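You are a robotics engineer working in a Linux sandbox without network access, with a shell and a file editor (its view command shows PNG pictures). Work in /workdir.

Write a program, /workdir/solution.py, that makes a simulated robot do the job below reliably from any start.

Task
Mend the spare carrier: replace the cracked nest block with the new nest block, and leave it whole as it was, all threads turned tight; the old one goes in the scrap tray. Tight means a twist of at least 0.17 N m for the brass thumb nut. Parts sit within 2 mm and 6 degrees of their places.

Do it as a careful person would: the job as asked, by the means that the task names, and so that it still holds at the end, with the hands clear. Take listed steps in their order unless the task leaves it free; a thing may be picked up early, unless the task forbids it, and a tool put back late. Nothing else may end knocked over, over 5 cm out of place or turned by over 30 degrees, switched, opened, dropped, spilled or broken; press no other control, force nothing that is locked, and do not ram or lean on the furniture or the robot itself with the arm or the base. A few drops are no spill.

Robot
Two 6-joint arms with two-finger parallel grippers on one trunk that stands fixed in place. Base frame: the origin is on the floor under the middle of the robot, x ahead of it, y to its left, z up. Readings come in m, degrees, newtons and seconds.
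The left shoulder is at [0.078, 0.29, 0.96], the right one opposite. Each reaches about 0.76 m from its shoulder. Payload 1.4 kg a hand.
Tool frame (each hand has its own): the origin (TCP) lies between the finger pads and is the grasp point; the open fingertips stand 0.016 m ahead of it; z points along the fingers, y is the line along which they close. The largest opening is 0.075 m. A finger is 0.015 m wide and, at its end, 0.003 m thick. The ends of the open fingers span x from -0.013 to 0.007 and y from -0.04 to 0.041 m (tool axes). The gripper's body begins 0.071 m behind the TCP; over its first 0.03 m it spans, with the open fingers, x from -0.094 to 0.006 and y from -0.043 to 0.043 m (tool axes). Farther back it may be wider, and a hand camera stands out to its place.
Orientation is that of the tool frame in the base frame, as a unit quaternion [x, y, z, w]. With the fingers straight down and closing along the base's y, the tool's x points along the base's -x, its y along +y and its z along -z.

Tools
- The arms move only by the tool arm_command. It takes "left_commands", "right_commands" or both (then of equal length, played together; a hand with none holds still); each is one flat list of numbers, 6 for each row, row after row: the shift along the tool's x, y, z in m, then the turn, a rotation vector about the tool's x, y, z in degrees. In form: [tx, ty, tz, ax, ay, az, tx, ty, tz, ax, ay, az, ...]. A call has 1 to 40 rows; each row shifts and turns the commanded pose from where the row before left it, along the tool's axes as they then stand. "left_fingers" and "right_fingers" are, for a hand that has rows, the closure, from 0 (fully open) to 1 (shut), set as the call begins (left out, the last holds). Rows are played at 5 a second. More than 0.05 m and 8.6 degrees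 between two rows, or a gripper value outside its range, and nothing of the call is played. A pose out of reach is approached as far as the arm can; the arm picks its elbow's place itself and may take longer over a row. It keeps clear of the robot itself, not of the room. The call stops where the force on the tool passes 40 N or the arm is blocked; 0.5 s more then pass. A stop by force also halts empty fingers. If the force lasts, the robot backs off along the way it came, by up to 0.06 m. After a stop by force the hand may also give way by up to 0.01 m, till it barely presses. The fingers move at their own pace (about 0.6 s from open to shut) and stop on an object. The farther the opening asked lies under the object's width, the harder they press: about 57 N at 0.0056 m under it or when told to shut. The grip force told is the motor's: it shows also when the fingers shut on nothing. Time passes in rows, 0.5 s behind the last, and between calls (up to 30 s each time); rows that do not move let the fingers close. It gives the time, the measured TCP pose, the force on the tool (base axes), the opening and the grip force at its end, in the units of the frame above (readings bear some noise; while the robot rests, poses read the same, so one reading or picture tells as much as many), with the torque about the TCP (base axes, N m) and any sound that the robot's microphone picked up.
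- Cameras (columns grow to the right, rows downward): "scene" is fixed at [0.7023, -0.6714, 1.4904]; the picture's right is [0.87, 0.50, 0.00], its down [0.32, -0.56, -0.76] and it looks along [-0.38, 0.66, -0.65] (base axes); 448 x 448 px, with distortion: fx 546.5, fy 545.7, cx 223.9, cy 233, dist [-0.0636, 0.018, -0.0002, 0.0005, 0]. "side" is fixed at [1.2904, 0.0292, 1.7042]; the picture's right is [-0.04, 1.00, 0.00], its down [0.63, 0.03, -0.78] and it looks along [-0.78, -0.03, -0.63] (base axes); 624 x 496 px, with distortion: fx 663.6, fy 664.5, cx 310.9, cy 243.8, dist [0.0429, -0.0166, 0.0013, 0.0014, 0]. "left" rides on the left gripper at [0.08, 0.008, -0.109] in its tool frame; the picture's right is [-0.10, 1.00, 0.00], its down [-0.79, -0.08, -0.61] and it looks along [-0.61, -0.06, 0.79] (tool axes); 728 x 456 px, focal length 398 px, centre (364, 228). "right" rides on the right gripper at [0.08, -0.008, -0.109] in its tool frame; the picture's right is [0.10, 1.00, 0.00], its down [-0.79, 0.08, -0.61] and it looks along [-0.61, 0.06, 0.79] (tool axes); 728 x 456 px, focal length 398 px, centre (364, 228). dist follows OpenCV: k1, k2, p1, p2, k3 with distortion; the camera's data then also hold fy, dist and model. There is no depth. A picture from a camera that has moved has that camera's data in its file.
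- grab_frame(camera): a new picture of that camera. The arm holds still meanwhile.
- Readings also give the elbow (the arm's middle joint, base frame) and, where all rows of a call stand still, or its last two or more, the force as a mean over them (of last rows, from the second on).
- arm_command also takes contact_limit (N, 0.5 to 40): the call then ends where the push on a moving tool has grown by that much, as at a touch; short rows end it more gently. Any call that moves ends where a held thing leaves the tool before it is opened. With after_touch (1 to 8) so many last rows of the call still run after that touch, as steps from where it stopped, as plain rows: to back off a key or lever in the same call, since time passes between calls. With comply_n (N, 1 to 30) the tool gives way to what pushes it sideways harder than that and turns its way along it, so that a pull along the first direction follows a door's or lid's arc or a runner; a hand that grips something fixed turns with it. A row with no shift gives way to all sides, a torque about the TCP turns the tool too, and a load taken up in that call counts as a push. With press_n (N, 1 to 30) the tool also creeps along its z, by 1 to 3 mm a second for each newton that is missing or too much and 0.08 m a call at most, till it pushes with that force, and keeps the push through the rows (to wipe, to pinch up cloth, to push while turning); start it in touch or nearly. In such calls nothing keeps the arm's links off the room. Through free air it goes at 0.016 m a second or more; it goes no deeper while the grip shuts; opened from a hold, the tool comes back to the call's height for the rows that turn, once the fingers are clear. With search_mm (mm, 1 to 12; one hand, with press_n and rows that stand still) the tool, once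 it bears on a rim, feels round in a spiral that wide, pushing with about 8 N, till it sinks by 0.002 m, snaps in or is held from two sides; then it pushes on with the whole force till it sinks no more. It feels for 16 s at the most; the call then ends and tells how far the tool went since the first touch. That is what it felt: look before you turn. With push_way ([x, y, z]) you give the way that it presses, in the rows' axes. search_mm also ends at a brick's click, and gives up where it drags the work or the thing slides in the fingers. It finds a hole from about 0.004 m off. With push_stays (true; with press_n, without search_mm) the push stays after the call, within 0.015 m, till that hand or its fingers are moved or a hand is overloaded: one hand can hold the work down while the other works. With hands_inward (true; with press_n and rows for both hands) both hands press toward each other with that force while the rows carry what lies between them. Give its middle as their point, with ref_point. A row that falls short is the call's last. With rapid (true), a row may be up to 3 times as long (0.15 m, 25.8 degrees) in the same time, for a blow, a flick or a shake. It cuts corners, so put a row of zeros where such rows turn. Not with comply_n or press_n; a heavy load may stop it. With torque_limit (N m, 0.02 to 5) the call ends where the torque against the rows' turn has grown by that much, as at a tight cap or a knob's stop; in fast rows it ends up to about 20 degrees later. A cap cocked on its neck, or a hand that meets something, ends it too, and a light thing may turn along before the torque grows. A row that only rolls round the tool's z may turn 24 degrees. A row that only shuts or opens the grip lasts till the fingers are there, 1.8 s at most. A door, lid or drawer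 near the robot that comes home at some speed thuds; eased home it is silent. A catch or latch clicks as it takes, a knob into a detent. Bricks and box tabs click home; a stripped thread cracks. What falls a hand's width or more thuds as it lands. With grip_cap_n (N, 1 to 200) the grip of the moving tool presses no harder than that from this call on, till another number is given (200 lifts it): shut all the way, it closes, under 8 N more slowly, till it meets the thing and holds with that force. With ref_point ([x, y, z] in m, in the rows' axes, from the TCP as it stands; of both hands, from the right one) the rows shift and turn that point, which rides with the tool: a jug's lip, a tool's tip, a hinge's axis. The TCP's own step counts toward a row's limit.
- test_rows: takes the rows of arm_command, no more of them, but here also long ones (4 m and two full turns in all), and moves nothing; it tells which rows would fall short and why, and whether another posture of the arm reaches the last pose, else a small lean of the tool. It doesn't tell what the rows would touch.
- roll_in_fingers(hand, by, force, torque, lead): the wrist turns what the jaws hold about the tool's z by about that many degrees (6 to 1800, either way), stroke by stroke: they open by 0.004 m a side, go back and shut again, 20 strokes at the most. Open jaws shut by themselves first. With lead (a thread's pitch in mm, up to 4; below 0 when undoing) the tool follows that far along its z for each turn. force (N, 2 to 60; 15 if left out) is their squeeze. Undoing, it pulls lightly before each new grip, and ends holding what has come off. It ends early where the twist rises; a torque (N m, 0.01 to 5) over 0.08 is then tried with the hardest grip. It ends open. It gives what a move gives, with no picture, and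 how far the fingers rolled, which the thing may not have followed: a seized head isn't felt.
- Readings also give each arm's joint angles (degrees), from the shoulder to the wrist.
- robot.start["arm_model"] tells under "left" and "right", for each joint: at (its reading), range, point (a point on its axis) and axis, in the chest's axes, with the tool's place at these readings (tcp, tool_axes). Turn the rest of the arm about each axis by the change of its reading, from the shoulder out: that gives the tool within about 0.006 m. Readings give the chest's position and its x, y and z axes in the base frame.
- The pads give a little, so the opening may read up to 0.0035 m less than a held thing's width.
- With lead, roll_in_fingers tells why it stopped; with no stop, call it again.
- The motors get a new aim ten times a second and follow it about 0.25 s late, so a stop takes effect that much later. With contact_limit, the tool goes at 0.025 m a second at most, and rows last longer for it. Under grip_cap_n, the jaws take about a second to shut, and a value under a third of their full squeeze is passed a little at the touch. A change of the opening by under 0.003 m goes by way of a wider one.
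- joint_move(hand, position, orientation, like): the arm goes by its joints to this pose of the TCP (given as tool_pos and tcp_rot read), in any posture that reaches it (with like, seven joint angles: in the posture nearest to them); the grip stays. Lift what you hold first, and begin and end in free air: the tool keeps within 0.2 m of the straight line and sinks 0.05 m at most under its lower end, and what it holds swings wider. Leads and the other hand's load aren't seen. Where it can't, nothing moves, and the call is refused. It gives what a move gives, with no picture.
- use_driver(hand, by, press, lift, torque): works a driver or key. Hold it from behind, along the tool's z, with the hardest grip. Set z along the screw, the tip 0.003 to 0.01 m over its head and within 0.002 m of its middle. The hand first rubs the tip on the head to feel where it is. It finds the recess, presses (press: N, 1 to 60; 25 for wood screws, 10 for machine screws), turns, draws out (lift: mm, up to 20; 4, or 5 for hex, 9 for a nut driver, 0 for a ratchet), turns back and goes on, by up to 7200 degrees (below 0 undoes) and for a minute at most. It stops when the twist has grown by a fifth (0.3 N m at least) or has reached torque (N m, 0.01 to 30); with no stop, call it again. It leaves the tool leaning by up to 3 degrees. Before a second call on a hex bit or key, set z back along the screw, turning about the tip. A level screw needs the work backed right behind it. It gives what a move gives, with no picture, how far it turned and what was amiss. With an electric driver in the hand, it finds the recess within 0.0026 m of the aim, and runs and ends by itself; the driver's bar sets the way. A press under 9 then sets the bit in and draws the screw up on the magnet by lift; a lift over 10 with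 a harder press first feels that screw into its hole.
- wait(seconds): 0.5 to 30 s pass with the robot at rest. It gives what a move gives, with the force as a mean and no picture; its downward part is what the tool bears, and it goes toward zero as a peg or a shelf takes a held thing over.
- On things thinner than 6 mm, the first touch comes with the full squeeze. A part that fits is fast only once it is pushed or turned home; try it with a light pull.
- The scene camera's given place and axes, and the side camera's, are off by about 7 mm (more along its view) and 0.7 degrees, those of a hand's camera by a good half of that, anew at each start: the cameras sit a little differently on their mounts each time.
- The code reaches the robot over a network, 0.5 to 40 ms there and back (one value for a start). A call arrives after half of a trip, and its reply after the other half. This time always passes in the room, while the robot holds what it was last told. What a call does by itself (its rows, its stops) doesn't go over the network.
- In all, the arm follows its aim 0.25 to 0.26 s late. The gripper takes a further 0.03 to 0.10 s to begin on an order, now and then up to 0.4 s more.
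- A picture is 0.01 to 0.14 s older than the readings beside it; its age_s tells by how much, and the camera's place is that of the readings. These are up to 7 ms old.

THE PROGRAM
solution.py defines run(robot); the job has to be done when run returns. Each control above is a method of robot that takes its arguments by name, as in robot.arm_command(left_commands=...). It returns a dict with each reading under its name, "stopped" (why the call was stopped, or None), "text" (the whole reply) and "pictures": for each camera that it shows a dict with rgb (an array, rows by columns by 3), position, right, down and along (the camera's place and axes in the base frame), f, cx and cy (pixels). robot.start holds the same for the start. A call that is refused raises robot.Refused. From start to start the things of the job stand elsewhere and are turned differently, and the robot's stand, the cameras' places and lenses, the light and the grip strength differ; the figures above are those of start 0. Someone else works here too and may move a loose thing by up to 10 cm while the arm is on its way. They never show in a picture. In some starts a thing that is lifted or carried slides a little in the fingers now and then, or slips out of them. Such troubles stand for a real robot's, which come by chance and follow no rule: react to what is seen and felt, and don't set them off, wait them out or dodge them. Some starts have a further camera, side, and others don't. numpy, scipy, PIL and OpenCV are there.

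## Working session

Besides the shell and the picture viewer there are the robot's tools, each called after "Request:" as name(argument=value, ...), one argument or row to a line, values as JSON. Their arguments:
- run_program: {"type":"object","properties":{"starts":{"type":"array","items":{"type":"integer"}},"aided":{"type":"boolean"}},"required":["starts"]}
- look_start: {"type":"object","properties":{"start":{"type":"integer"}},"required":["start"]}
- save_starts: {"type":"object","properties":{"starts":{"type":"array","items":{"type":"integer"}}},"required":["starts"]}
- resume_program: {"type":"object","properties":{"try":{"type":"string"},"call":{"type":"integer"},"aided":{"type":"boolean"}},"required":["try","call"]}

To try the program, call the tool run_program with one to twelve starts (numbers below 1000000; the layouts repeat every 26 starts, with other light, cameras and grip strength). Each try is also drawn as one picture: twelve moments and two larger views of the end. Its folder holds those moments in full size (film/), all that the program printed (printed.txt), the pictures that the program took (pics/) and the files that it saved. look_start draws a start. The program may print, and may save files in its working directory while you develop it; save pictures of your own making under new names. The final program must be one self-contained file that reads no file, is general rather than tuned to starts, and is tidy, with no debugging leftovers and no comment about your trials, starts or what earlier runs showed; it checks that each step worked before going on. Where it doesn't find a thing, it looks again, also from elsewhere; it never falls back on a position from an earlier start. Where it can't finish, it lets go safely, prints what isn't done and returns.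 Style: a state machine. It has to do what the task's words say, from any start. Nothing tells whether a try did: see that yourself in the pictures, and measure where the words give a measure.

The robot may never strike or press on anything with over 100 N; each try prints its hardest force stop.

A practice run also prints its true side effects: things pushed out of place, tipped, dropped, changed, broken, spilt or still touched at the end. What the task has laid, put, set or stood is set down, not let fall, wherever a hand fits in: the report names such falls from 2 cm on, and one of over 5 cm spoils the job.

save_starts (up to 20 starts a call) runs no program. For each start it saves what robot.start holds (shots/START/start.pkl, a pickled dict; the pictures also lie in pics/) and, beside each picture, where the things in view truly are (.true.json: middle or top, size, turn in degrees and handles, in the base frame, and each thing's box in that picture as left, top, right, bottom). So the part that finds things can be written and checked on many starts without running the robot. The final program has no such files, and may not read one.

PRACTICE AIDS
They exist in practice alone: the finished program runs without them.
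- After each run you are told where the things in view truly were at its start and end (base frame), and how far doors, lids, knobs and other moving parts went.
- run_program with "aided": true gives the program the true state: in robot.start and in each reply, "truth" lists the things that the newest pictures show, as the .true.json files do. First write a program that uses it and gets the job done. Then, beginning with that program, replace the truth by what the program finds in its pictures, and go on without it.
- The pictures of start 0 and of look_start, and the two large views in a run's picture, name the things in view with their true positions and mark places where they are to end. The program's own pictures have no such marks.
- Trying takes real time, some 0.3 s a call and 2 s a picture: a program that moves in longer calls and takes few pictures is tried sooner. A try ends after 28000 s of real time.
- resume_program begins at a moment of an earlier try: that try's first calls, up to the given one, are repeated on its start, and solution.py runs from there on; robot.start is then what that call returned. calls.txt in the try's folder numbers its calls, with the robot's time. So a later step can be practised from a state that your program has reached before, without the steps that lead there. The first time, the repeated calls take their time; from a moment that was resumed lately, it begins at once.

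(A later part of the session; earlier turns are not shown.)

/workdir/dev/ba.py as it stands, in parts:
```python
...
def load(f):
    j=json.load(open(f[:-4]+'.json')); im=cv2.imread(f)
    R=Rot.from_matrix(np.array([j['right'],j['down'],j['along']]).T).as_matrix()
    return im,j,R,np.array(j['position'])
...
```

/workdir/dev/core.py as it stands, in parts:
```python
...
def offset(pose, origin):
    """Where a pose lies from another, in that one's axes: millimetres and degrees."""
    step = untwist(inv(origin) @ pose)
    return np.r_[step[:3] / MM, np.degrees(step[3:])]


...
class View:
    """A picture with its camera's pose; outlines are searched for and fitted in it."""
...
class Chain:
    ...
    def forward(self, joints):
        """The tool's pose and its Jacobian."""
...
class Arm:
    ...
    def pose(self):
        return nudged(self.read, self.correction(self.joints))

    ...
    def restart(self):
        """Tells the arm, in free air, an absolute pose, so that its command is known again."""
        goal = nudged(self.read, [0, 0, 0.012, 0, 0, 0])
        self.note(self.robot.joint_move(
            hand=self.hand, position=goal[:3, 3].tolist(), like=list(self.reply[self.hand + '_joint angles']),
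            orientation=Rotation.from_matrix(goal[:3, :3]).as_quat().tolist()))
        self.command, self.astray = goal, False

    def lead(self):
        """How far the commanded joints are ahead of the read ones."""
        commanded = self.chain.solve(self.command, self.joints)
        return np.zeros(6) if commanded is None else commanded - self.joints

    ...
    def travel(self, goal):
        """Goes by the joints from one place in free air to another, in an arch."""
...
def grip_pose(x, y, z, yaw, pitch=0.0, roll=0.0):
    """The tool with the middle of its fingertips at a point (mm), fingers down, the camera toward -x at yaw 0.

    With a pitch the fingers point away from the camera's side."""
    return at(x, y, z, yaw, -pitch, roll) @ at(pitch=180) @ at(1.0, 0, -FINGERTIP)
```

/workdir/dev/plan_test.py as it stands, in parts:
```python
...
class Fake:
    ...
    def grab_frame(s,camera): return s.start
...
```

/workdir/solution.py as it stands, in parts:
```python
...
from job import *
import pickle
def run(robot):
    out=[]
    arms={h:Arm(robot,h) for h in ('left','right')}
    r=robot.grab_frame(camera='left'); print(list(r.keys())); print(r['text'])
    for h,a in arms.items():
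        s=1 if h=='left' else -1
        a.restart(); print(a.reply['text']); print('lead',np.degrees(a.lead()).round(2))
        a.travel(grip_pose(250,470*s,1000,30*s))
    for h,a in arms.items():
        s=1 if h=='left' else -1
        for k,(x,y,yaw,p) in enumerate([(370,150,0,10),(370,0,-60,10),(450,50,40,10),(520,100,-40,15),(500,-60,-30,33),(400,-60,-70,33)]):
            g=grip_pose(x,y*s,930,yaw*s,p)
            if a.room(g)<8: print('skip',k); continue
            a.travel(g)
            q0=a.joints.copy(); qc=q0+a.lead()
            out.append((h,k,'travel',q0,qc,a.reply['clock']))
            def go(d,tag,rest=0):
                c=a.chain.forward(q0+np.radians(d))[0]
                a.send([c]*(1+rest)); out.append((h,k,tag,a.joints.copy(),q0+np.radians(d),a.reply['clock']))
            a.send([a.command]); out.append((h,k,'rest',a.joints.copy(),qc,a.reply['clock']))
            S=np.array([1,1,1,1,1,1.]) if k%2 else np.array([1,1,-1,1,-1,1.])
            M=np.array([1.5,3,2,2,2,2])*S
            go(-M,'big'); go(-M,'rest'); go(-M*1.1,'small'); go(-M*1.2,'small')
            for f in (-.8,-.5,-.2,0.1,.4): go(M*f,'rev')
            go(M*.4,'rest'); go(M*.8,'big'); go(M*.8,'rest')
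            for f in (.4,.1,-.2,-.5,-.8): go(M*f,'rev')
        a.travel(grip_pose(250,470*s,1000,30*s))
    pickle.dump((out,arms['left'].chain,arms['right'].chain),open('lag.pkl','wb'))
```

Request:
run_program(
  starts=[0,1,2,3],
)

```text
start 0: the program crashed; ended at 1 s after 2 calls; force stops 0; side effects: none; picture: runs/019_start0/film.png
truly, at the start (base frame, m): new nest block middle [0.453, 0.225, 0.819], turned 176.0 degrees; strap clamp middle [0.468, 0.062, 0.838], turned -90.0 degrees; strap clamp middle [0.468, -0.042, 0.838], turned -90.0 degrees; brass thumb nut middle [0.468, 0.062, 0.851], turned -90.0 degrees; brass thumb nut middle [0.468, -0.042, 0.851], turned -90.0 degrees; cracked nest block middle [0.468, 0.01, 0.836], turned -90.0 degrees; scrap tray top [0.468, -0.2, 0.804], turned -90.0 degrees; spare part tray middle [0.458, 0.194, 0.804], turned -94.0 degrees; spare carrier middle [0.468, 0.01, 0.828], turned -90.0 degrees; scrap tray middle [0.468, -0.2, 0.816], turned -90.0 degrees; emergency stop button middle [0.66, 0.228, 0.881], slid to 0.0 (shut 0.0, open 0.007); feed button middle [0.644, 0.295, 0.855], slid to -0.0 (shut 0.0, open 0.003); return button middle [0.644, 0.348, 0.855], slid to -0.0 (shut 0.0, open 0.003); green pass box middle [0.68, 0.125, 0.817], turned -88.0 degrees; timer dial middle [0.644, -0.08, 0.859], turned to -60.0 degrees (shut -60.0, open 60.0)
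truly, at the end (base frame, m): new nest block middle [0.453, 0.225, 0.819], turned 176.0 degrees; strap clamp middle [0.468, 0.062, 0.838], turned -90.0 degrees; strap clamp middle [0.468, -0.042, 0.838], turned -90.0 degrees; brass thumb nut middle [0.468, 0.062, 0.851], turned -90.0 degrees; brass thumb nut middle [0.468, -0.042, 0.851], turned -90.0 degrees; cracked nest block middle [0.468, 0.01, 0.836], turned -90.0 degrees; scrap tray top [0.468, -0.2, 0.804], turned -90.0 degrees; spare part tray middle [0.458, 0.194, 0.804], turned -94.0 degrees; spare carrier middle [0.468, 0.01, 0.828], turned -90.0 degrees; scrap tray middle [0.468, -0.2, 0.816], turned -90.0 degrees; emergency stop button middle [0.66, 0.228, 0.881], slid to 0.0 (shut 0.0, open 0.007); feed button middle [0.644, 0.295, 0.855], slid to -0.0 (shut 0.0, open 0.003); return button middle [0.644, 0.348, 0.855], slid to -0.0 (shut 0.0, open 0.003); green pass box middle [0.68, 0.125, 0.817], turned -88.0 degrees; timer dial middle [0.644, -0.08, 0.859], turned to -60.0 degrees (shut -60.0, open 60.0)
truly, parts that move: emergency stop button slides from 0 (shut) to 7 (open) mm: 0 at the start, 0 to 0 on the way, 0 at the end; feed button slides from 0 (shut) to 3 (open) mm: -0 at the start, -0 to -0 on the way, -0 at the end; return button slides from 0 (shut) to 3 (open) mm: -0 at the start, -0 to -0 on the way, -0 at the end; timer dial turns from -60 (shut) to 60 (open) degrees: -60 at the start, -60 to -60 on the way, -60 at the end
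['stopped', 'text', 'taken', 'pictures']
taken
Traceback (most recent call last):
  File "solution.py", line 10, in run
    a.restart(); print(a.reply['text']); print('lead',np.degrees(a.lead()).round(2))
    ~~~~~~~~~^^
  File "/workdir/dev/core.py", line 594, in restart
    self.note(self.robot.joint_move(
              ~~~~~~~~~~~~~~~~~~~~~^
Refused: it found no way there; nothing moved

start 1: the program crashed; ended at 4 s after 4 calls; force stops 0; side effects: none; picture: runs/019_start1/film.png
truly, at the start (base frame, m): new nest block middle [0.364, 0.239, 0.819], turned 179.0 degrees; strap clamp middle [0.368, 0.112, 0.838], turned -90.0 degrees; strap clamp middle [0.368, 0.008, 0.838], turned -90.0 degrees; brass thumb nut middle [0.368, 0.112, 0.851], turned -90.0 degrees; brass thumb nut middle [0.368, 0.008, 0.851], turned -90.0 degrees; cracked nest block middle [0.368, 0.06, 0.836], turned -90.0 degrees; scrap tray top [0.368, -0.15, 0.804], turned -90.0 degrees; scrap tray middle [0.368, -0.15, 0.816], turned -90.0 degrees; spare carrier middle [0.368, 0.06, 0.828], turned -90.0 degrees; spare part tray middle [0.382, 0.284, 0.804], turned -91.0 degrees; timer dial middle [0.544, -0.03, 0.859], turned to -60.0 degrees (shut -60.0, open 60.0); emergency stop button middle [0.56, 0.278, 0.881], slid to 0.0 (shut 0.0, open 0.007); start button middle [0.542, -0.125, 0.853], slid to -0.0 (shut 0.0, open 0.003); feed button middle [0.544, 0.345, 0.855], slid to -0.0 (shut 0.0, open 0.003); green pass box middle [0.58, 0.175, 0.817], turned -88.0 degrees; return button middle [0.544, 0.398, 0.855], slid to -0.0 (shut 0.0, open 0.003)
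truly, at the end (base frame, m): new nest block middle [0.364, 0.239, 0.819], turned 179.0 degrees; strap clamp middle [0.368, 0.112, 0.838], turned -90.0 degrees; strap clamp middle [0.368, 0.008, 0.838], turned -90.0 degrees; brass thumb nut middle [0.368, 0.112, 0.851], turned -90.0 degrees; brass thumb nut middle [0.368, 0.008, 0.851], turned -90.0 degrees; cracked nest block middle [0.368, 0.06, 0.836], turned -90.0 degrees; scrap tray top [0.368, -0.15, 0.804], turned -90.0 degrees; scrap tray middle [0.368, -0.15, 0.816], turned -90.0 degrees; spare carrier middle [0.368, 0.06, 0.828], turned -90.0 degrees; spare part tray middle [0.382, 0.284, 0.804], turned -91.0 degrees; timer dial middle [0.544, -0.03, 0.859], turned to -60.0 degrees (shut -60.0, open 60.0); start button middle [0.542, -0.125, 0.853], slid to -0.0 (shut 0.0, open 0.003); test button middle [0.542, 0.495, 0.843], slid to -0.0 (shut 0.0, open 0.003); return button middle [0.544, 0.398, 0.855], slid to -0.0 (shut 0.0, open 0.003); store button middle [0.542, 0.528, 0.843], slid to -0.0 (shut 0.0, open 0.003); feed button middle [0.544, 0.345, 0.855], slid to -0.0 (shut 0.0, open 0.003)
truly, parts that move: timer dial turns from -60 (shut) to 60 (open) degrees: -60 at the start, -60 to -60 on the way, -60 at the end; emergency stop button slides from 0 (shut) to 7 (open) mm: 0 at the start, 0 to 0 on the way, 0 at the end; start button slides from 0 (shut) to 3 (open) mm: -0 at the start, -0 to -0 on the way, -0 at the end; feed button slides from 0 (shut) to 3 (open) mm: -0 at the start, -0 to -0 on the way, -0 at the end; return button slides from 0 (shut) to 3 (open) mm: -0 at the start, -0 to -0 on the way, -0 at the end; test button slides from 0 (shut) to 3 (open) mm: -0 at the start, -0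 to -0 on the way, -0 at the end; store button slides from 0 (shut) to 3 (open) mm: -0 at the start, -0 to -0 on the way, -0 at the end
['stopped', 'text', 'taken', 'pictures']
taken
clock: 1.4
left_tool_pos: [0.2811, 0.1819, 1.0317]
left_tcp_rot: [0.005, 1.0, 0.002, 0.008]
left_contact_force: [-3.9, 0.9, -3.2]
left_moment: [-0.02, -0.08, -0.02]
left_opening: 0.0751
left_finger_force: 0.0
left_joint angles: [24.4, 4.4, 0.0, 88.0, 86.8, 90.6, 23.8]
left_elbow: [0.0971, 0.2828, 1.2228]
right_tool_pos: [0.2646, -0.0625, 1.021]
right_tcp_rot: [-0.008, 1.0, 0.001, 0.002]
right_contact_force: [0.0, 0.0, -0.3]
right_moment: [0.06, -0.01, -0.04]
right_opening: 0.0751
right_finger_force: 0.0
right_joint angles: [43.8, 16.7, 0.0, 75.9, 87.1, 90.1, 43.0]
right_elbow: [0.1291, -0.2341, 1.2131]
chest position: [0.0, -0.0001, 0.9602]
chest axes: [[1.0, 0.0, 0.0], [0.0, 1.0, 0.0], [0.0, 0.0, 1.0]]
lead [ 0.01  0.57 -1.19  1.09 -0.08  0.01]
Traceback (most recent call last):
  File "solution.py", line 10, in run
    a.restart(); print(a.reply['text']); print('lead',np.degrees(a.lead()).round(2))
    ~~~~~~~~~^^
  File "/workdir/dev/core.py", line 594, in restart
    self.note(self.robot.joint_move(
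              ~~~~~~~~~~~~~~~~~~~~~^
Refused: it found no way there; nothing moved

start 2: the program ran to its end; ended at 130 s after 159 calls; force stops 0; side effects: none; picture: runs/019_start2/film.png
truly, at the start (base frame, m): new nest block middle [0.526, 0.327, 0.819], turned -107.0 degrees; strap clamp middle [0.518, 0.162, 0.838], turned -90.0 degrees; strap clamp middle [0.518, 0.058, 0.838], turned -90.0 degrees; brass thumb nut middle [0.518, 0.162, 0.851], turned -90.0 degrees; brass thumb nut middle [0.518, 0.058, 0.851], turned -90.0 degrees; cracked nest block middle [0.518, 0.11, 0.836], turned -90.0 degrees; scrap tray top [0.518, -0.1, 0.804], turned -90.0 degrees; scrap tray middle [0.518, -0.1, 0.816], turned -90.0 degrees; spare carrier middle [0.518, 0.11, 0.828], turned -90.0 degrees; spare part tray middle [0.545, 0.324, 0.804], turned -92.0 degrees; start button middle [0.692, -0.075, 0.853], slid to -0.0 (shut 0.0, open 0.003); emergency stop button middle [0.71, 0.328, 0.881], slid to 0.0 (shut 0.0, open 0.007); timer dial middle [0.694, 0.02, 0.859], turned to -60.0 degrees (shut -60.0, open 60.0); feed button middle [0.694, 0.395, 0.855], slid to -0.0 (shut 0.0, open 0.003)
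truly, at the end (base frame, m): new nest block middle [0.526, 0.327, 0.819], turned -107.0 degrees; strap clamp middle [0.518, 0.162, 0.838], turned -90.0 degrees; strap clamp middle [0.518, 0.058, 0.838], turned -90.0 degrees; brass thumb nut middle [0.518, 0.162, 0.851], turned -90.0 degrees; brass thumb nut middle [0.518, 0.058, 0.851], turned -90.0 degrees; cracked nest block middle [0.518, 0.11, 0.836], turned -90.0 degrees; scrap tray top [0.518, -0.1, 0.804], turned -90.0 degrees; spare part tray middle [0.545, 0.324, 0.804], turned -92.0 degrees
truly, parts that move: start button slides from 0 (shut) to 3 (open) mm: -0 at the start, -0 to -0 on the way, -0 at the end; emergency stop button slides from 0 (shut) to 7 (open) mm: 0 at the start, 0 to 0 on the way, 0 at the end; timer dial turns from -60 (shut) to 60 (open) degrees: -60 at the start, -60 to -60 on the way, -60 at the end; feed button slides from 0 (shut) to 3 (open) mm: -0 at the start, -0 to -0 on the way, -0 at the end; curing box lid turns from 0 (shut) to 105 (open) degrees: -0 at the start, -0 to -0 on the way, -0 at the end
['stopped', 'text', 'taken', 'pictures']
taken
clock: 1.4
left_tool_pos: [0.3068, 0.2481, 1.0303]
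left_tcp_rot: [0.002, 1.0, -0.006, 0.003]
left_contact_force: [-3.7, 0.0, -3.6]
left_moment: [-0.02, -0.06, -0.01]
left_opening: 0.0751
left_finger_force: 0.1
left_joint angles: [9.8, 5.6, 0.0, 87.1, 86.9, 89.4, 9.5]
left_elbow: [0.1051, 0.2922, 1.223]
right_tool_pos: [0.3969, -0.3008, 0.8824]
right_tcp_rot: [-0.008, 1.0, -0.006, -0.001]
right_contact_force: [-0.5, 0.0, -0.7]
right_moment: [0.03, -0.03, 0.01]
right_opening: 0.0751
right_finger_force: 0.2
right_joint angles: [0.3, 26.9, 0.0, 93.6, 59.6, 90.7, -0.6]
right_elbow: [0.1999, -0.2989, 1.1949]
chest position: [0.0, -0.0001, 0.96]
chest axes: [[1.0, 0.0, 0.0], [0.0, 1.0, 0.0], [0.0, 0.0, 1.0]]
lead [ 0.07  0.49 -1.23  1.21  0.04 -0.05]
clock: 3.8
left_tool_pos: [0.2482, 0.4716, 1.0089]
left_tcp_rot: [-0.261, 0.965, -0.001, -0.012]
left_contact_force: [1.1, 0.6, 2.3]
left_moment: [-0.05, 0.0, 0.05]
left_opening: 0.0751
left_finger_force: 0.1
left_joint angles: [-40.3, 7.0, 0.0, 90.8, 83.5, 90.5, -10.0]
left_elbow: [0.1, 0.334, 1.222]
right_tool_pos: [0.3941, -0.3009, 0.8873]
right_tcp_rot: [-0.007, 1.0, -0.006, -0.008]
right_contact_force: [-2.6, 0.6, -2.4]
right_moment: [0.01, -0.01, 0.0]
right_opening: 0.0751
right_finger_force: 0.0
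right_joint angles: [0.3, 26.9, 0.0, 92.7, 61.4, 90.7, -0.6]
right_elbow: [0.1987, -0.2989, 1.195]
chest position: [0.0, -0.0001, 0.96]
chest axes: [[1.0, 0.0, 0.0], [0.0, 1.0, 0.0], [0.0, 0.0, 1.0]]
lead [-0.   -0.56 -0.98  0.75 -0.   -0.01]
skip 2
skip 3
skip 2
skip 3

start 3: the program crashed; ended at 1 s after 2 calls; force stops 0; side effects: none; picture: runs/019_start3/film.png
truly, at the start (base frame, m): new nest block middle [0.375, 0.133, 0.814], turned -93.0 degrees; strap clamp middle [0.468, -0.038, 0.838], turned -90.0 degrees; strap clamp middle [0.468, -0.142, 0.838], turned -90.0 degrees; brass thumb nut middle [0.468, -0.038, 0.851], turned -90.0 degrees; brass thumb nut middle [0.468, -0.142, 0.851], turned -90.0 degrees; cracked nest block middle [0.468, -0.09, 0.836], turned -90.0 degrees; scrap tray top [0.468, -0.3, 0.804], turned -90.0 degrees; scrap tray middle [0.468, -0.3, 0.816], turned -90.0 degrees; spare carrier middle [0.468, -0.09, 0.828], turned -90.0 degrees; spare part tray middle [0.468, 0.115, 0.804], turned -90.0 degrees; start button middle [0.642, -0.275, 0.853], slid to -0.0 (shut 0.0, open 0.003); timer dial middle [0.644, -0.18, 0.859], turned to -60.0 degrees (shut -60.0, open 60.0); emergency stop button middle [0.66, 0.128, 0.881], slid to 0.0 (shut 0.0, open 0.007); feed button middle [0.644, 0.195, 0.855], slid to -0.0 (shut 0.0, open 0.003); curing box middle [0.715, -0.225, 0.828], turned -90.0 degrees
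truly, at the end (base frame, m): new nest block middle [0.375, 0.133, 0.814], turned -93.0 degrees; strap clamp middle [0.468, -0.038, 0.838], turned -90.0 degrees; strap clamp middle [0.468, -0.142, 0.838], turned -90.0 degrees; brass thumb nut middle [0.468, -0.038, 0.851], turned -90.0 degrees; brass thumb nut middle [0.468, -0.142, 0.851], turned -90.0 degrees; cracked nest block middle [0.468, -0.09, 0.836], turned -90.0 degrees; scrap tray top [0.468, -0.3, 0.804], turned -90.0 degrees; scrap tray middle [0.468, -0.3, 0.816], turned -90.0 degrees; spare carrier middle [0.468, -0.09, 0.828], turned -90.0 degrees; spare part tray middle [0.468, 0.115, 0.804], turned -90.0 degrees; start button middle [0.642, -0.275, 0.853], slid to -0.0 (shut 0.0, open 0.003); timer dial middle [0.644, -0.18, 0.859], turned to -60.0 degrees (shut -60.0, open 60.0); emergency stop button middle [0.66, 0.128, 0.881], slid to 0.0 (shut 0.0, open 0.007); feed button middle [0.644, 0.195, 0.855], slid to -0.0 (shut 0.0, open 0.003); curing box middle [0.715, -0.225, 0.828], turned -90.0 degrees
truly, parts that move: start button slides from 0 (shut) to 3 (open) mm: -0 at the start, -0 to -0 on the way, -0 at the end; timer dial turns from -60 (shut) to 60 (open) degrees: -60 at the start, -60 to -60 on the way, -60 at the end; emergency stop button slides from 0 (shut) to 7 (open) mm: 0 at the start, 0 to 0 on the way, 0 at the end; feed button slides from 0 (shut) to 3 (open) mm: -0 at the start, -0 to -0 on the way, -0 at the end
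['stopped', 'text', 'taken', 'pictures']
taken
Traceback (most recent call last):
  File "solution.py", line 10, in run
    a.restart(); print(a.reply['text']); print('lead',np.degrees(a.lead()).round(2))
    ~~~~~~~~~^^
  File "/workdir/dev/core.py", line 594, in restart
    self.note(self.robot.joint_move(
              ~~~~~~~~~~~~~~~~~~~~~^
Refused: it found no way there; nothing moved
```

```bash
cd /workdir; python3 - <<'E'
import re
s=open('solution.py').read()
s=s.replace("""    r=robot.grab_frame(camera='left'); print(list(r.keys())); print(r['text'])
""","")
s=s.replace("""        a.restart(); print(a.reply['text']); print('lead',np.degrees(a.lead()).round(2))
        a.travel(grip_pose(250,470*s,1000,30*s))
""","""        a.travel(grip_pose(250,470*s,1000,30*s,12)); a.restart()
""")
s=s.replace("(450,50,40,10),(520,100,-40,15)","(450,50,0,15),(520,100,-40,25),(330,120,-30,25)")
s=s.replace("            a.travel(g)\n","            a.travel(g)\n            if k==1:\n                time.sleep(1); p=robot.grab_frame(camera=h)['pictures'][h]; print(p['position'],p['right'],offset(View(p).pose@inv(a.nominal_mount),a.read).round(2))\n")
s=s.replace("import pickle","import pickle,time")
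open('solution.py','w').write(s)
E
cat > dev/lagshow.py <<'E'
import sys; sys.path.append('/workdir/dev')
from off import *
for R in sys.argv[2:]:
    out,L,Rr=pickle.load(open(f'/workdir/runs/{R}/lag.pkl','rb'))
    d=lambda v: ' '.join(f'{x:6.2f}' for x in np.degrees(v))
    last=None
    for h,k,tag,q,qc,t in out:
        if sys.argv[1]=='all' or f'{h[0]}{k}' in sys.argv[1].split(','):
            print(h[0],k,tag.ljust(6),'dq',d(q-last if last is not None else q*0),'| lead',d(qc-q), np.degrees(q).round(0) if tag=='travel' else '')
        last=q
E
python3 dev/lagshow.py l0,l4 019_start2
```

```text
l 0 travel dq   0.00   0.00   0.00   0.00   0.00   0.00 | lead   0.25   0.67   0.52  -0.87   0.89   1.41 [25. 17. 94. 62. 94. 24.]
l 0 rest   dq   0.04   0.05  -0.08  -0.35   0.25   0.82 | lead   0.20   0.62   0.61  -0.52   0.64   0.60 
l 0 big    dq  -1.49  -1.60   1.06  -0.84   0.91  -2.08 | lead  -0.05  -1.45   1.03  -0.81   0.84  -0.74 
l 0 rest   dq  -0.01  -0.26   0.11  -0.25   0.26  -0.40 | lead  -0.04  -1.18   0.92  -0.56   0.59  -0.34 
l 0 small  dq  -0.00  -0.09   0.23  -0.20   0.15  -0.02 | lead  -0.19  -1.39   0.89  -0.56   0.64  -0.52 
l 0 small  dq  -0.04   0.06  -0.07   0.06   0.10  -0.05 | lead  -0.30  -1.75   1.16  -0.82   0.74  -0.67 
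l 0 rev    dq   0.23  -0.06   0.19  -0.11   0.03   0.12 | lead   0.07  -0.49   0.17   0.10  -0.09   0.01 
l 0 rev    dq   0.15   0.05  -0.02   0.04  -0.13   0.05 | lead   0.37   0.36  -0.41   0.66  -0.56   0.56 
l 0 rev    dq   0.34   0.24  -0.08   0.47  -0.59   0.30 | lead   0.48   1.02  -0.93   0.78  -0.57   0.85 
l 0 rev    dq   0.32   0.54  -0.08   0.29  -0.60   0.86 | lead   0.61   1.38  -1.45   1.09  -0.57   0.60 
l 0 rev    dq   0.56   1.27  -0.82   0.79  -0.60   0.41 | lead   0.50   1.01  -1.24   0.90  -0.57   0.79 
l 0 rest   dq  -0.02   0.07  -0.10   0.25  -0.10  -0.01 | lead   0.52   0.94  -1.13   0.66  -0.47   0.79 
l 0 big    dq   0.64   0.72  -0.41   0.42  -0.61   0.93 | lead   0.48   1.42  -1.52   1.04  -0.66   0.67 
l 0 rest   dq   0.06   0.17  -0.17   0.21  -0.09   0.18 | lead   0.43   1.24  -1.35   0.83  -0.58   0.48 
l 0 rev    dq  -0.20   0.14  -0.14   0.09   0.19  -0.09 | lead   0.02  -0.10  -0.41  -0.06   0.03  -0.23 
l 0 rev    dq  -0.11  -0.19   0.24  -0.22   0.18  -0.36 | lead  -0.31  -0.80  -0.05  -0.45   0.45  -0.47 
l 0 rev    dq  -0.46  -0.79   0.13  -0.41   0.44  -0.29 | lead  -0.30  -0.92   0.42  -0.64   0.61  -0.77 
l 0 rev    dq  -0.46  -0.52   0.00  -0.26   0.51  -0.75 | lead  -0.29  -1.30   1.02  -0.98   0.71  -0.62 
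l 0 rev    dq  -0.53  -0.72   0.57  -0.65   0.48  -0.82 | lead  -0.21  -1.47   1.05  -0.92   0.82  -0.40 
l 4 travel dq  -3.51  12.14 -13.80 -16.71   8.91  21.66 | lead  -0.29   1.32  -3.20  -0.87   0.96   1.83 [40. 48. 51. 51. 95.  7.]
l 4 rest   dq  -0.06  -0.05  -0.46  -1.26   0.37   1.21 | lead  -0.23   1.36  -2.74   0.40   0.59   0.62 
l 4 big    dq  -1.10  -0.83   1.94  -0.17   1.07  -2.15 | lead  -0.34  -2.13   0.52  -0.57   0.57  -1.06 
l 4 rest   dq  -0.04  -0.68   0.80  -0.38   0.24  -0.39 | lead  -0.30  -1.45  -0.27  -0.19   0.32  -0.68 
l 4 small  dq   0.00   0.08  -0.22   0.05   0.11  -0.18 | lead  -0.45  -1.83   0.14  -0.43   0.41  -0.69 
l 4 small  dq  -0.15  -0.73   0.72  -0.82   0.04  -0.51 | lead  -0.45  -1.40  -0.37   0.19   0.57  -0.39 
l 4 rev    dq   0.13   0.13  -0.23   0.05  -0.07  -0.00 | lead   0.02  -0.32  -0.95   0.94  -0.16   0.42 
l 4 rev    dq   0.24   0.09  -0.29   0.63  -0.14   0.34 | lead   0.24   0.49  -1.25   0.91  -0.62   0.68 
l 4 rev    dq   0.32  -0.01  -0.16   0.29  -0.51   0.73 | lead   0.37   1.40  -1.69   1.22  -0.71   0.55 
l 4 rev    dq   0.47   0.64  -0.80   0.67  -0.83   0.53 | lead   0.35   1.66  -1.49   1.15  -0.48   0.63 
l 4 rev    dq   0.46   0.95  -0.48   0.47  -0.42   0.45 | lead   0.35   1.61  -1.61   1.28  -0.66   0.77 
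l 4 rest   dq   0.02   0.03   0.08  -0.05  -0.17  -0.05 | lead   0.33   1.58  -1.69   1.33  -0.49   0.82 
l 4 big    dq   0.69   1.55  -1.38   1.15  -0.54   0.98 | lead   0.24   1.23  -1.10   0.98  -0.75   0.64 
l 4 rest   dq   0.04   0.10  -0.18   0.42  -0.09   0.22 | lead   0.20   1.13  -0.92   0.56  -0.66   0.42 
l 4 rev    dq  -0.24  -0.02  -0.07   0.02   0.06  -0.14 | lead  -0.16  -0.05  -0.05  -0.26   0.07  -0.24 
l 4 rev    dq  -0.11  -0.15   0.45  -0.53   0.29  -0.19 | lead  -0.50  -0.80   0.10  -0.33   0.39  -0.65 
l 4 rev    dq  -0.56  -0.14   0.62  -0.50   0.39  -0.43 | lead  -0.39  -1.56   0.09  -0.43   0.60  -0.82 
l 4 rev    dq  -0.42  -1.10   0.86  -0.87   0.55  -0.83 | lead  -0.42  -1.35  -0.17  -0.17   0.65  -0.59 
l 4 rev    dq  -0.46  -0.66   0.36  -0.51   0.69  -0.64 | lead  -0.41  -1.59   0.07  -0.25   0.56  -0.55 
```

Request:
run_program(
  starts=[0,1,3],
)

```text
start 0: the program ran to its end; ended at 224 s after 274 calls; force stops 0; side effects: none; picture: runs/020_start0/film.png
truly, at the start (base frame, m): new nest block middle [0.453, 0.225, 0.819], turned 176.0 degrees; strap clamp middle [0.468, 0.062, 0.838], turned -90.0 degrees; strap clamp middle [0.468, -0.042, 0.838], turned -90.0 degrees; brass thumb nut middle [0.468, 0.062, 0.851], turned -90.0 degrees; brass thumb nut middle [0.468, -0.042, 0.851], turned -90.0 degrees; cracked nest block middle [0.468, 0.01, 0.836], turned -90.0 degrees; scrap tray top [0.468, -0.2, 0.804], turned -90.0 degrees; spare part tray middle [0.458, 0.194, 0.804], turned -94.0 degrees; spare carrier middle [0.468, 0.01, 0.828], turned -90.0 degrees; scrap tray middle [0.468, -0.2, 0.816], turned -90.0 degrees; emergency stop button middle [0.66, 0.228, 0.881], slid to 0.0 (shut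 0.0, open 0.007); feed button middle [0.644, 0.295, 0.855], slid to -0.0 (shut 0.0, open 0.003); return button middle [0.644, 0.348, 0.855], slid to -0.0 (shut 0.0, open 0.003); green pass box middle [0.68, 0.125, 0.817], turned -88.0 degrees; timer dial middle [0.644, -0.08, 0.859], turned to -60.0 degrees (shut -60.0, open 60.0)
truly, at the end (base frame, m): new nest block middle [0.453, 0.225, 0.819], turned 176.0 degrees; strap clamp middle [0.468, 0.062, 0.838], turned -90.0 degrees; strap clamp middle [0.468, -0.042, 0.838], turned -90.0 degrees; brass thumb nut middle [0.468, 0.062, 0.851], turned -90.0 degrees; brass thumb nut middle [0.468, -0.042, 0.851], turned -90.0 degrees; cracked nest block middle [0.468, 0.01, 0.836], turned -90.0 degrees; scrap tray top [0.468, -0.2, 0.804], turned -90.0 degrees; spare part tray middle [0.458, 0.194, 0.804], turned -94.0 degrees; scrap tray middle [0.468, -0.2, 0.816], turned -90.0 degrees; store button middle [0.642, 0.478, 0.843], slid to -0.0 (shut 0.0, open 0.003); test button middle [0.642, 0.445, 0.843], slid to -0.0 (shut 0.0, open 0.003); trim dial middle [0.65, 0.532, 0.849], turned to 0.0 degrees (shut -90.0, open 90.0); return button middle [0.644, 0.348, 0.855], slid to -0.0 (shut 0.0, open 0.003)
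truly, parts that move: emergency stop button slides from 0 (shut) to 7 (open) mm: 0 at the start, 0 to 0 on the way, 0 at the end; feed button slides from 0 (shut) to 3 (open) mm: -0 at the start, -0 to -0 on the way, -0 at the end; return button slides from 0 (shut) to 3 (open) mm: -0 at the start, -0 to -0 on the way, -0 at the end; timer dial turns from -60 (shut) to 60 (open) degrees: -60 at the start, -60 to -60 on the way, -60 at the end; store button slides from 0 (shut) to 3 (open) mm: -0 at the start, -0 to -0 on the way, -0 at the end; test button slides from 0 (shut) to 3 (open) mm: -0 at the start, -0 to -0 on the way, -0 at the end; trim dial turns from -90 (shut) to 90 (open) degrees: 0 at the start, 0 to 0 on the way, 0 at the end; nest switch turns from 0 (shut) to 90 (open) degrees: 0 at the start, 0 to 0 on the way, 0 at the end
[0.3218 0.0874 1.0286] [0.914  0.4058 0.0085] [-1.58  0.86 -3.53  0.18 -0.26  1.19]
[ 0.325  -0.0897  1.0281] [-0.914   0.4057 -0.0055] [ 1.1  -1.22 -2.25 -0.35  0.5  -2.25]

start 1: the program ran to its end; ended at 227 s after 274 calls; force stops 0; side effects: none; picture: runs/020_start1/film.png
truly, at the start (base frame, m): new nest block middle [0.364, 0.239, 0.819], turned 179.0 degrees; strap clamp middle [0.368, 0.112, 0.838], turned -90.0 degrees; strap clamp middle [0.368, 0.008, 0.838], turned -90.0 degrees; brass thumb nut middle [0.368, 0.112, 0.851], turned -90.0 degrees; brass thumb nut middle [0.368, 0.008, 0.851], turned -90.0 degrees; cracked nest block middle [0.368, 0.06, 0.836], turned -90.0 degrees; scrap tray top [0.368, -0.15, 0.804], turned -90.0 degrees; scrap tray middle [0.368, -0.15, 0.816], turned -90.0 degrees; spare carrier middle [0.368, 0.06, 0.828], turned -90.0 degrees; spare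 part tray middle [0.382, 0.284, 0.804], turned -91.0 degrees; timer dial middle [0.544, -0.03, 0.859], turned to -60.0 degrees (shut -60.0, open 60.0); emergency stop button middle [0.56, 0.278, 0.881], slid to 0.0 (shut 0.0, open 0.007); start button middle [0.542, -0.125, 0.853], slid to -0.0 (shut 0.0, open 0.003); feed button middle [0.544, 0.345, 0.855], slid to -0.0 (shut 0.0, open 0.003); green pass box middle [0.58, 0.175, 0.817], turned -88.0 degrees; return button middle [0.544, 0.398, 0.855], slid to -0.0 (shut 0.0, open 0.003)
truly, at the end (base frame, m): new nest block middle [0.364, 0.239, 0.819], turned 179.0 degrees; strap clamp middle [0.368, 0.112, 0.838], turned -90.0 degrees; strap clamp middle [0.368, 0.008, 0.838], turned -90.0 degrees; brass thumb nut middle [0.368, 0.112, 0.851], turned -90.0 degrees; brass thumb nut middle [0.368, 0.008, 0.851], turned -90.0 degrees; cracked nest block middle [0.368, 0.06, 0.836], turned -90.0 degrees; scrap tray top [0.368, -0.15, 0.804], turned -90.0 degrees; spare part tray middle [0.382, 0.284, 0.804], turned -91.0 degrees; test button middle [0.542, 0.495, 0.843], slid to -0.0 (shut 0.0, open 0.003); return button middle [0.544, 0.398, 0.855], slid to -0.0 (shut 0.0, open 0.003); store button middle [0.542, 0.528, 0.843], slid to -0.0 (shut 0.0, open 0.003); feed button middle [0.544, 0.345, 0.855], slid to -0.0 (shut 0.0, open 0.003); nest switch middle [0.595, 0.4, 0.861], turned to 0.0 degrees (shut 0.0, open 90.0); emergency stop button middle [0.56, 0.278, 0.881], slid to 0.0 (shut 0.0, open 0.007); scrap tray middle [0.368, -0.15, 0.816], turned -90.0 degrees
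truly, parts that move: timer dial turns from -60 (shut) to 60 (open) degrees: -60 at the start, -60 to -60 on the way, -60 at the end; emergency stop button slides from 0 (shut) to 7 (open) mm: 0 at the start, 0 to 0 on the way, 0 at the end; start button slides from 0 (shut) to 3 (open) mm: -0 at the start, -0 to -0 on the way, -0 at the end; feed button slides from 0 (shut) to 3 (open) mm: -0 at the start, -0 to -0 on the way, -0 at the end; return button slides from 0 (shut) to 3 (open) mm: -0 at the start, -0 to -0 on the way, -0 at the end; test button slides from 0 (shut) to 3 (open) mm: -0 at the start, -0 to -0 on the way, -0 at the end; store button slides from 0 (shut) to 3 (open) mm: -0 at the start, -0 to -0 on the way, -0 at the end; nest switch turns from 0 (shut) to 90 (open) degrees: 0 at the start, 0 to 0 on the way, 0 at the end
[0.3256 0.0876 1.0282] [0.9136 0.4065 0.0055] [ 3.1   0.21 -1.37  0.25  0.59  2.18]
[ 0.3233 -0.0871  1.0367] [-0.9118  0.4105 -0.0095] [ 0.77 -0.09 -2.47 -0.41  0.56 -2.11]

start 3: the program ran to its end; ended at 222 s after 274 calls; force stops 0; side effects: none; picture: runs/020_start3/film.png
truly, at the start (base frame, m): new nest block middle [0.375, 0.133, 0.814], turned -93.0 degrees; strap clamp middle [0.468, -0.038, 0.838], turned -90.0 degrees; strap clamp middle [0.468, -0.142, 0.838], turned -90.0 degrees; brass thumb nut middle [0.468, -0.038, 0.851], turned -90.0 degrees; brass thumb nut middle [0.468, -0.142, 0.851], turned -90.0 degrees; cracked nest block middle [0.468, -0.09, 0.836], turned -90.0 degrees; scrap tray top [0.468, -0.3, 0.804], turned -90.0 degrees; scrap tray middle [0.468, -0.3, 0.816], turned -90.0 degrees; spare carrier middle [0.468, -0.09, 0.828], turned -90.0 degrees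; spare part tray middle [0.468, 0.115, 0.804], turned -90.0 degrees; start button middle [0.642, -0.275, 0.853], slid to -0.0 (shut 0.0, open 0.003); timer dial middle [0.644, -0.18, 0.859], turned to -60.0 degrees (shut -60.0, open 60.0); emergency stop button middle [0.66, 0.128, 0.881], slid to 0.0 (shut 0.0, open 0.007); feed button middle [0.644, 0.195, 0.855], slid to -0.0 (shut 0.0, open 0.003); curing box middle [0.715, -0.225, 0.828], turned -90.0 degrees
truly, at the end (base frame, m): new nest block middle [0.375, 0.133, 0.814], turned -93.0 degrees; strap clamp middle [0.468, -0.038, 0.838], turned -90.0 degrees; strap clamp middle [0.468, -0.142, 0.838], turned -90.0 degrees; brass thumb nut middle [0.468, -0.038, 0.851], turned -90.0 degrees; brass thumb nut middle [0.468, -0.142, 0.851], turned -90.0 degrees; cracked nest block middle [0.468, -0.09, 0.836], turned -90.0 degrees; scrap tray top [0.468, -0.3, 0.804], turned -90.0 degrees; scrap tray middle [0.468, -0.3, 0.816], turned -90.0 degrees
truly, parts that move: start button slides from 0 (shut) to 3 (open) mm: -0 at the start, -0 to -0 on the way, -0 at the end; timer dial turns from -60 (shut) to 60 (open) degrees: -60 at the start, -60 to -60 on the way, -60 at the end; emergency stop button slides from 0 (shut) to 7 (open) mm: 0 at the start, 0 to 0 on the way, 0 at the end; feed button slides from 0 (shut) to 3 (open) mm: -0 at the start, -0 to -0 on the way, -0 at the end; trim dial turns from -90 (shut) to 90 (open) degrees: 0 at the start, 0 to 0 on the way, 0 at the end; nest switch turns from 0 (shut) to 90 (open) degrees: 0 at the start, 0 to 0 on the way, 0 at the end; curing box lid turns from 0 (shut) to 105 (open) degrees: -0 at the start, -0 to -0 on the way, -0 at the end; main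 switch turns from 0 (shut) to 90 (open) degrees: 90 at the start, 90 to 90 on the way, 90 at the end
[0.3216 0.0871 1.0344] [0.9128 0.4083 0.0078] [ 0.58  1.27 -2.57  0.22  0.37  1.8 ]
[ 0.3231 -0.0844  1.0305] [-0.9111  0.4122 -0.0053] [ 1.95 -0.77 -1.41 -0.37  0.67 -1.91]
```

```bash
cd /workdir; cat > dev/lagfit2.py <<'E'
import sys; sys.path.append('/workdir/dev')
from off import *
for R in sys.argv[1:]:
    out,L,Rr=pickle.load(open(f'/workdir/runs/{R}/lag.pkl','rb'))
    keys=[]
    for h,k,*_ in out:
        if (h,k) not in keys: keys.append((h,k))
    print(R)
    for key in keys:
        rows=[o for o in out if (o[0],o[1])==key]; ch=L if key[0]=='left' else Rr
        q=np.degrees([o[3] for o in rows]); l=np.degrees([o[4]-o[3] for o in rows]); dq=np.diff(q,axis=0); l=l[1:]
        p=ch.forward(rows[0][3])[0][:3,3]; s=f'{key[0][0]}{key[1]} r={np.linalg.norm(p[:2]-ch.points[0,:2]):.2f} '
        for i in range(6):
            up=l[(dq[:,i]>0.3)&(np.arange(len(l))>0),i]; dn=l[(dq[:,i]<-0.3)&(np.arange(len(l))>0),i]
            a,b=np.median(dn) if len(dn) else np.nan,np.median(up) if len(up) else np.nan
            s+=f'| {(a+b)/2:5.2f}±{(b-a)/2:4.2f} '
        print(s)
E
python3 dev/lagfit2.py 020_start0 020_start1 020_start3 019_start2; python3 dev/lagshow.py l2,r5 020_start1
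```

```text
020_start0
l0 r=0.34 | -0.09±0.34 |  0.05±1.12 | -0.40±0.86 | -0.07±0.74 |  0.02±0.78 | -0.16±0.56 
l1 r=0.42 |  0.07±0.51 | -0.05±1.14 | -0.16±-0.10 |  0.19±0.89 |  0.03±0.76 |  0.15±0.42 
l2 r=0.46 | -0.01±0.35 | -0.33±1.58 |  0.42±0.79 | -0.26±0.83 | -0.00±0.74 | -0.02±0.45 
l3 r=0.49 | -0.05±0.42 | -0.17±1.49 |  0.20±0.25 | -0.22±0.62 | -0.11±0.76 | -0.07±0.50 
l4 r=0.31 | -0.01±0.42 | -0.09±0.85 |  0.03±0.80 | -0.25±0.84 | -0.02±0.64 |  0.02±0.53 
l5 r=0.56 |  0.05±0.41 | -0.45±1.53 |  0.51±0.12 | -0.35±0.73 |  0.03±0.79 |  0.07±0.59 
l6 r=0.48 |  0.14±0.42 | -0.13±1.24 | -0.15±0.66 |  0.02±0.87 |  0.03±0.70 |  0.10±0.57 
r0 r=0.34 |  0.11±0.29 | -0.02±1.20 | -0.54±0.63 |  0.11±0.62 |  0.02±0.53 |  0.10±0.66 
r1 r=0.43 |  0.07±0.38 | -0.14±1.32 | -0.52±0.36 |  0.15±0.61 | -0.12±0.60 |  0.09±0.66 
r2 r=0.46 | -0.03±0.23 |  0.14±1.67 | -0.82±0.95 |  0.50±0.77 |  0.05±0.64 | -0.14±0.57 
r3 r=0.49 |  0.00±0.33 |  0.01±1.67 | -0.88±0.47 |  0.30±0.59 | -0.02±0.54 |  0.06±0.61 
r4 r=0.31 |  0.12±0.27 |  0.02±0.85 | -0.62±1.15 |  0.37±0.88 | -0.01±0.66 |  0.15±0.49 
r5 r=0.56 |  0.01±0.33 | -0.05±1.55 | -0.65±0.74 |  0.08±0.58 |  0.07±0.70 | -0.05±0.63 
r6 r=0.48 | -0.09±0.14 | -0.13±1.41 | -0.57±1.12 |  0.40±0.94 | -0.20±0.67 | -0.04±0.54 
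020_start1
l0 r=0.34 | -0.01±0.30 | -0.15±1.17 | -0.27±0.88 |  0.04±0.65 |  0.02±0.58 |  0.10±0.55 
l1 r=0.43 | -0.09±0.19 | -0.47±1.36 |  0.49±0.84 | -0.15±0.40 | -0.03±0.51 |  0.01±0.54 
l2 r=0.46 | -0.06±0.26 | -0.35±1.71 |  0.28±1.01 | -0.29±0.69 | -0.05±0.54 | -0.07±0.69 
l3 r=0.49 |  0.06±0.24 | -0.03±1.52 | -0.13±0.53 | -0.11±0.87 | -0.03±0.61 |  0.14±0.56 
l4 r=0.31 |  0.04±0.24 | -0.30±0.78 |  0.06±0.93 | -0.04±0.70 |  0.02±0.62 |  0.04±0.67 
l5 r=0.56 | -0.01±0.29 | -0.80±1.59 |  0.85±0.15 | -0.37±0.68 | -0.01±0.65 | -0.02±0.65 
l6 r=0.48 | -0.17±0.23 | -0.49±1.68 | -0.02±1.27 | -0.10±1.02 | -0.16±0.62 | -0.13±0.58 
r0 r=0.34 |  0.07±0.27 | -0.14±1.05 | -0.12±0.76 | -0.10±0.76 | -0.03±0.80 |  0.07±0.64 
r1 r=0.43 | -0.04±0.39 | -0.13±1.36 |  0.16±0.79 | -0.33±0.64 | -0.01±0.81 | -0.02±0.60 
r2 r=0.46 |  0.04±0.26 | -0.25±1.63 | -0.08±0.85 | -0.17±0.78 |  0.05±0.79 |  0.11±0.69 
r3 r=0.49 |  0.06±0.29 | -0.54±1.69 |  0.22±0.78 | -0.29±0.79 | -0.05±0.67 |  0.10±0.55 
r4 r=0.31 |  0.06±0.25 | -0.02±0.80 | -0.39±0.90 | -0.02±0.98 | -0.02±0.69 |  0.02±0.60 
r5 r=0.56 |  0.06±0.31 |  0.19±1.99 | -0.93±0.30 |  0.41±0.62 |  0.11±0.78 |  0.08±0.72 
r6 r=0.48 | -0.03±0.33 | -0.06±1.31 | -0.27±0.85 |  0.03±0.69 | -0.02±0.84 |  0.12±0.69 
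020_start3
l0 r=0.34 |  0.02±0.17 | -0.32±1.01 | -0.04±0.45 | -0.12±0.55 |  0.02±0.67 | -0.01±0.60 
l1 r=0.43 |  0.05±0.30 | -0.05±1.33 | -0.52±0.33 |  0.09±0.50 | -0.02±0.57 |  0.07±0.66 
l2 r=0.46 | -0.08±0.21 | -0.07±1.44 | -0.37±0.78 |  0.03±0.85 |  0.04±0.73 | -0.10±0.65 
l3 r=0.49 |  0.05±0.32 | -0.44±1.27 |  0.28±0.72 | -0.01±0.44 |  0.03±0.65 | -0.00±0.75 
l4 r=0.31 |  0.03±0.26 | -0.19±0.64 | -0.08±0.68 |  0.14±0.66 | -0.03±0.64 | -0.05±0.63 
l5 r=0.56 |  0.07±0.12 | -0.75±1.51 |  0.54±-0.09 |  0.05±0.39 |  0.06±0.53 |  0.05±0.54 
l6 r=0.48 |  0.04±0.21 | -0.21±1.24 | -0.28±0.96 |  0.16±0.82 | -0.05±0.60 |  0.03±0.69 
r0 r=0.33 |  0.15±0.36 |  0.11±1.00 | -0.55±0.87 |  0.03±0.74 |  0.06±0.80 |  0.12±0.79 
r1 r=0.43 | -0.02±0.32 | -0.37±1.36 |  0.12±0.79 | -0.13±0.66 | -0.05±0.88 |  0.05±0.52 
r2 r=0.46 |  0.06±0.33 | -0.29±1.30 | -0.12±0.60 |  0.06±0.58 |  0.03±0.76 | -0.02±0.73 
r3 r=0.49 |  0.00±0.37 | -0.52±1.17 |  0.03±0.95 | -0.09±0.45 |  0.03±0.69 |  0.04±0.69 
r4 r=0.31 |  0.21±0.40 | -0.14±0.74 | -0.16±0.99 |  0.21±0.71 |  0.06±0.82 |  0.22±0.74 
r5 r=0.56 |  0.12±0.35 | -0.13±1.17 | -0.52±0.70 |  0.36±0.42 |  0.09±0.79 |  0.12±0.75 
r6 r=0.48 | -0.00±0.25 |  0.13±1.20 | -0.47±0.90 |  0.21±0.70 | -0.01±0.83 |  0.05±0.53 
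019_start2
l0 r=0.34 |  0.12±0.37 |  0.00±1.37 | -0.17±1.21 |  0.05±0.86 |  0.10±0.67 |  0.13±0.60 
l1 r=0.43 |  0.02±0.33 | -0.02±1.29 | -0.52±0.80 |  0.30±0.72 | -0.10±0.54 |  0.11±0.69 
l4 r=0.55 | -0.03±0.38 |  0.08±1.53 | -0.71±0.78 |  0.38±0.60 | -0.05±0.63 |  0.00±0.64 
l5 r=0.48 | -0.04±0.34 | -0.09±1.25 | -0.30±0.63 |  0.23±0.86 | -0.12±0.59 |  0.16±0.62 
r0 r=0.34 |  0.01±0.31 | -0.27±1.17 | -0.22±0.86 |  0.08±0.64 |  0.09±0.72 | -0.02±0.66 
r1 r=0.43 |  0.05±0.29 | -0.18±1.57 | -0.36±0.37 |  0.08±0.78 |  0.05±0.71 |  0.16±0.74 
r4 r=0.55 | -0.02±0.35 | -0.06±1.49 | -0.94±0.41 |  0.37±0.66 |  0.08±0.66 | -0.03±0.69 
r5 r=0.48 | -0.01±0.33 | -0.32±1.32 |  0.07±0.72 | -0.04±0.80 | -0.02±0.67 | -0.05±0.62 
l 2 travel dq -11.42   3.51  -5.37   1.49  11.38  43.49 | lead   0.12   1.01  -1.02   0.60   1.15   3.11 [33. 41. 57. 70. 98. 29.]
l 2 rest   dq  -0.04   0.15  -0.29   0.22   0.57   2.45 | lead   0.15   0.86  -0.74   0.38   0.59   0.66 
l 2 big    dq  -1.17  -0.89   0.83  -0.85   0.82  -3.29 | lead  -0.30  -2.27   1.45  -1.37   0.62  -1.16 
l 2 rest   dq  -0.11  -0.42   0.31  -0.56   0.25  -0.78 | lead  -0.18  -1.84   1.15  -0.81   0.37  -0.39 
l 2 small  dq  -0.07   0.09  -0.16   0.15  -0.08  -0.17 | lead  -0.27  -2.23   1.51  -1.16   0.65  -0.42 
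l 2 small  dq  -0.08  -0.21   0.20  -0.24   0.24  -0.13 | lead  -0.34  -2.32   1.51  -1.12   0.61  -0.49 
l 2 rev    dq   0.18   0.01   0.07   0.14  -0.08   0.10 | lead   0.08  -1.14   0.64  -0.45  -0.11   0.21 
l 2 rev    dq   0.33   0.10  -0.01   0.00  -0.09   0.24 | lead   0.20  -0.33   0.05   0.15  -0.62   0.58 
l 2 rev    dq   0.46  -0.13   0.28   0.04  -0.64   0.43 | lead   0.19   0.69  -0.83   0.70  -0.59   0.74 
l 2 rev    dq   0.43  -0.07  -0.41   0.90  -0.43   0.97 | lead   0.21   1.67  -1.02   0.40  -0.75   0.38 
l 2 rev    dq   0.49   1.12  -1.12   0.75  -0.58   0.49 | lead   0.17   1.45  -0.49   0.25  -0.78   0.48 
l 2 rest   dq   0.00  -0.03   0.17  -0.04  -0.32   0.05 | lead   0.17   1.49  -0.66   0.30  -0.46   0.44 
l 2 big    dq   0.46   1.42  -0.73   0.48  -0.75   0.38 | lead   0.30   1.27  -0.73   0.61  -0.51   0.86 
l 2 rest   dq   0.01   0.01  -0.01   0.05  -0.15   0.14 | lead   0.30   1.26  -0.72   0.56  -0.37   0.72 
l 2 rev    dq  -0.19   0.02  -0.06   0.05   0.24   0.02 | lead  -0.12   0.04   0.14  -0.29   0.19  -0.10 
l 2 rev    dq  -0.23  -0.07   0.08  -0.13   0.02  -0.24 | lead  -0.34  -0.79   0.66  -0.76   0.77  -0.46 
l 2 rev    dq  -0.32   0.01  -0.13  -0.16   0.90  -0.30 | lead  -0.47  -1.70   1.40  -1.20   0.48  -0.76 
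l 2 rev    dq  -0.62  -0.32   0.57  -0.69   0.65  -0.49 | lead  -0.30  -2.28   1.42  -1.12   0.43  -0.87 
l 2 rev    dq  -0.42  -1.32   0.99  -0.86   0.52  -0.80 | lead  -0.33  -1.86   1.03  -0.85   0.50  -0.67 
r 5 travel dq   7.35  52.65 -66.39   8.05   3.44   5.97 | lead   0.09   1.77  -3.75   2.44   0.68   0.60 [41. 48. 52. 49. 96.  9.]
r 5 rest   dq   0.02  -0.08  -0.29   0.30   0.22   0.19 | lead   0.07   1.85  -3.47   2.14   0.46   0.41 
r 5 big    dq  -1.08  -0.98  -0.49  -1.74  -1.25  -1.35 | lead  -0.44  -1.94  -1.22  -0.56  -0.97  -0.84 
r 5 rest   dq  -0.01  -0.11   0.07  -0.36  -0.06  -0.31 | lead  -0.43  -1.82  -1.29  -0.21  -0.91  -0.53 
r 5 small  dq  -0.06  -0.33  -0.10  -0.09  -0.28   0.09 | lead  -0.52  -1.79  -1.39  -0.32  -0.83  -0.82 
r 5 small  dq  -0.05  -0.04  -0.64   0.01  -0.03  -0.13 | lead  -0.62  -2.05  -0.95  -0.53  -1.00  -0.89 
r 5 rev    dq   0.06  -0.19   0.34  -0.28   0.04  -0.10 | lead  -0.08  -0.66  -0.50   0.55  -0.23   0.01 
r 5 rev    dq   0.24   0.01   0.91  -0.03  -0.01   0.11 | lead   0.13   0.23  -0.81   1.18   0.38   0.50 
r 5 rev    dq   0.07   0.29  -0.40   0.79   0.15   0.49 | lead   0.51   0.83   0.20   0.99   0.83   0.61 
r 5 rev    dq   0.66   0.25   0.51   0.56   0.54   0.42 | lead   0.30   1.48   0.29   1.02   0.89   0.79 
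r 5 rev    dq   0.37   0.10   1.52   0.06   0.42   0.57 | lead   0.38   2.29  -0.63   1.56   1.07   0.81 
r 5 rest   dq   0.03   0.32  -0.43   0.33   0.21   0.13 | lead   0.35   1.97  -0.21   1.23   0.86   0.69 
r 5 big    dq   0.57   0.79   2.14  -0.03   0.77   0.59 | lead   0.37   2.39  -1.55   2.06   0.88   0.89 
r 5 rest   dq   0.10   0.05   0.10   0.12   0.34   0.18 | lead   0.27   2.33  -1.65   1.94   0.55   0.71 
r 5 rev    dq  -0.24   0.06  -0.18   0.05  -0.22  -0.19 | lead  -0.09   1.07  -2.27   1.09  -0.04   0.10 
r 5 rev    dq  -0.27  -0.06  -0.36  -0.08  -0.24  -0.04 | lead  -0.27   0.24  -2.52   0.57  -0.40  -0.46 
r 5 rev    dq  -0.50  -0.01  -1.46   0.00  -0.45  -0.32 | lead  -0.22  -0.65  -1.65  -0.03  -0.55  -0.73 
r 5 rev    dq  -0.42   0.08  -0.77  -0.13  -0.60  -0.70 | lead  -0.25  -1.63  -1.49  -0.50  -0.55  -0.63 
r 5 rev    dq  -0.30  -1.20   0.09  -1.07  -0.36  -0.71 | lead  -0.40  -1.33  -2.18  -0.03  -0.78  -0.52 
```

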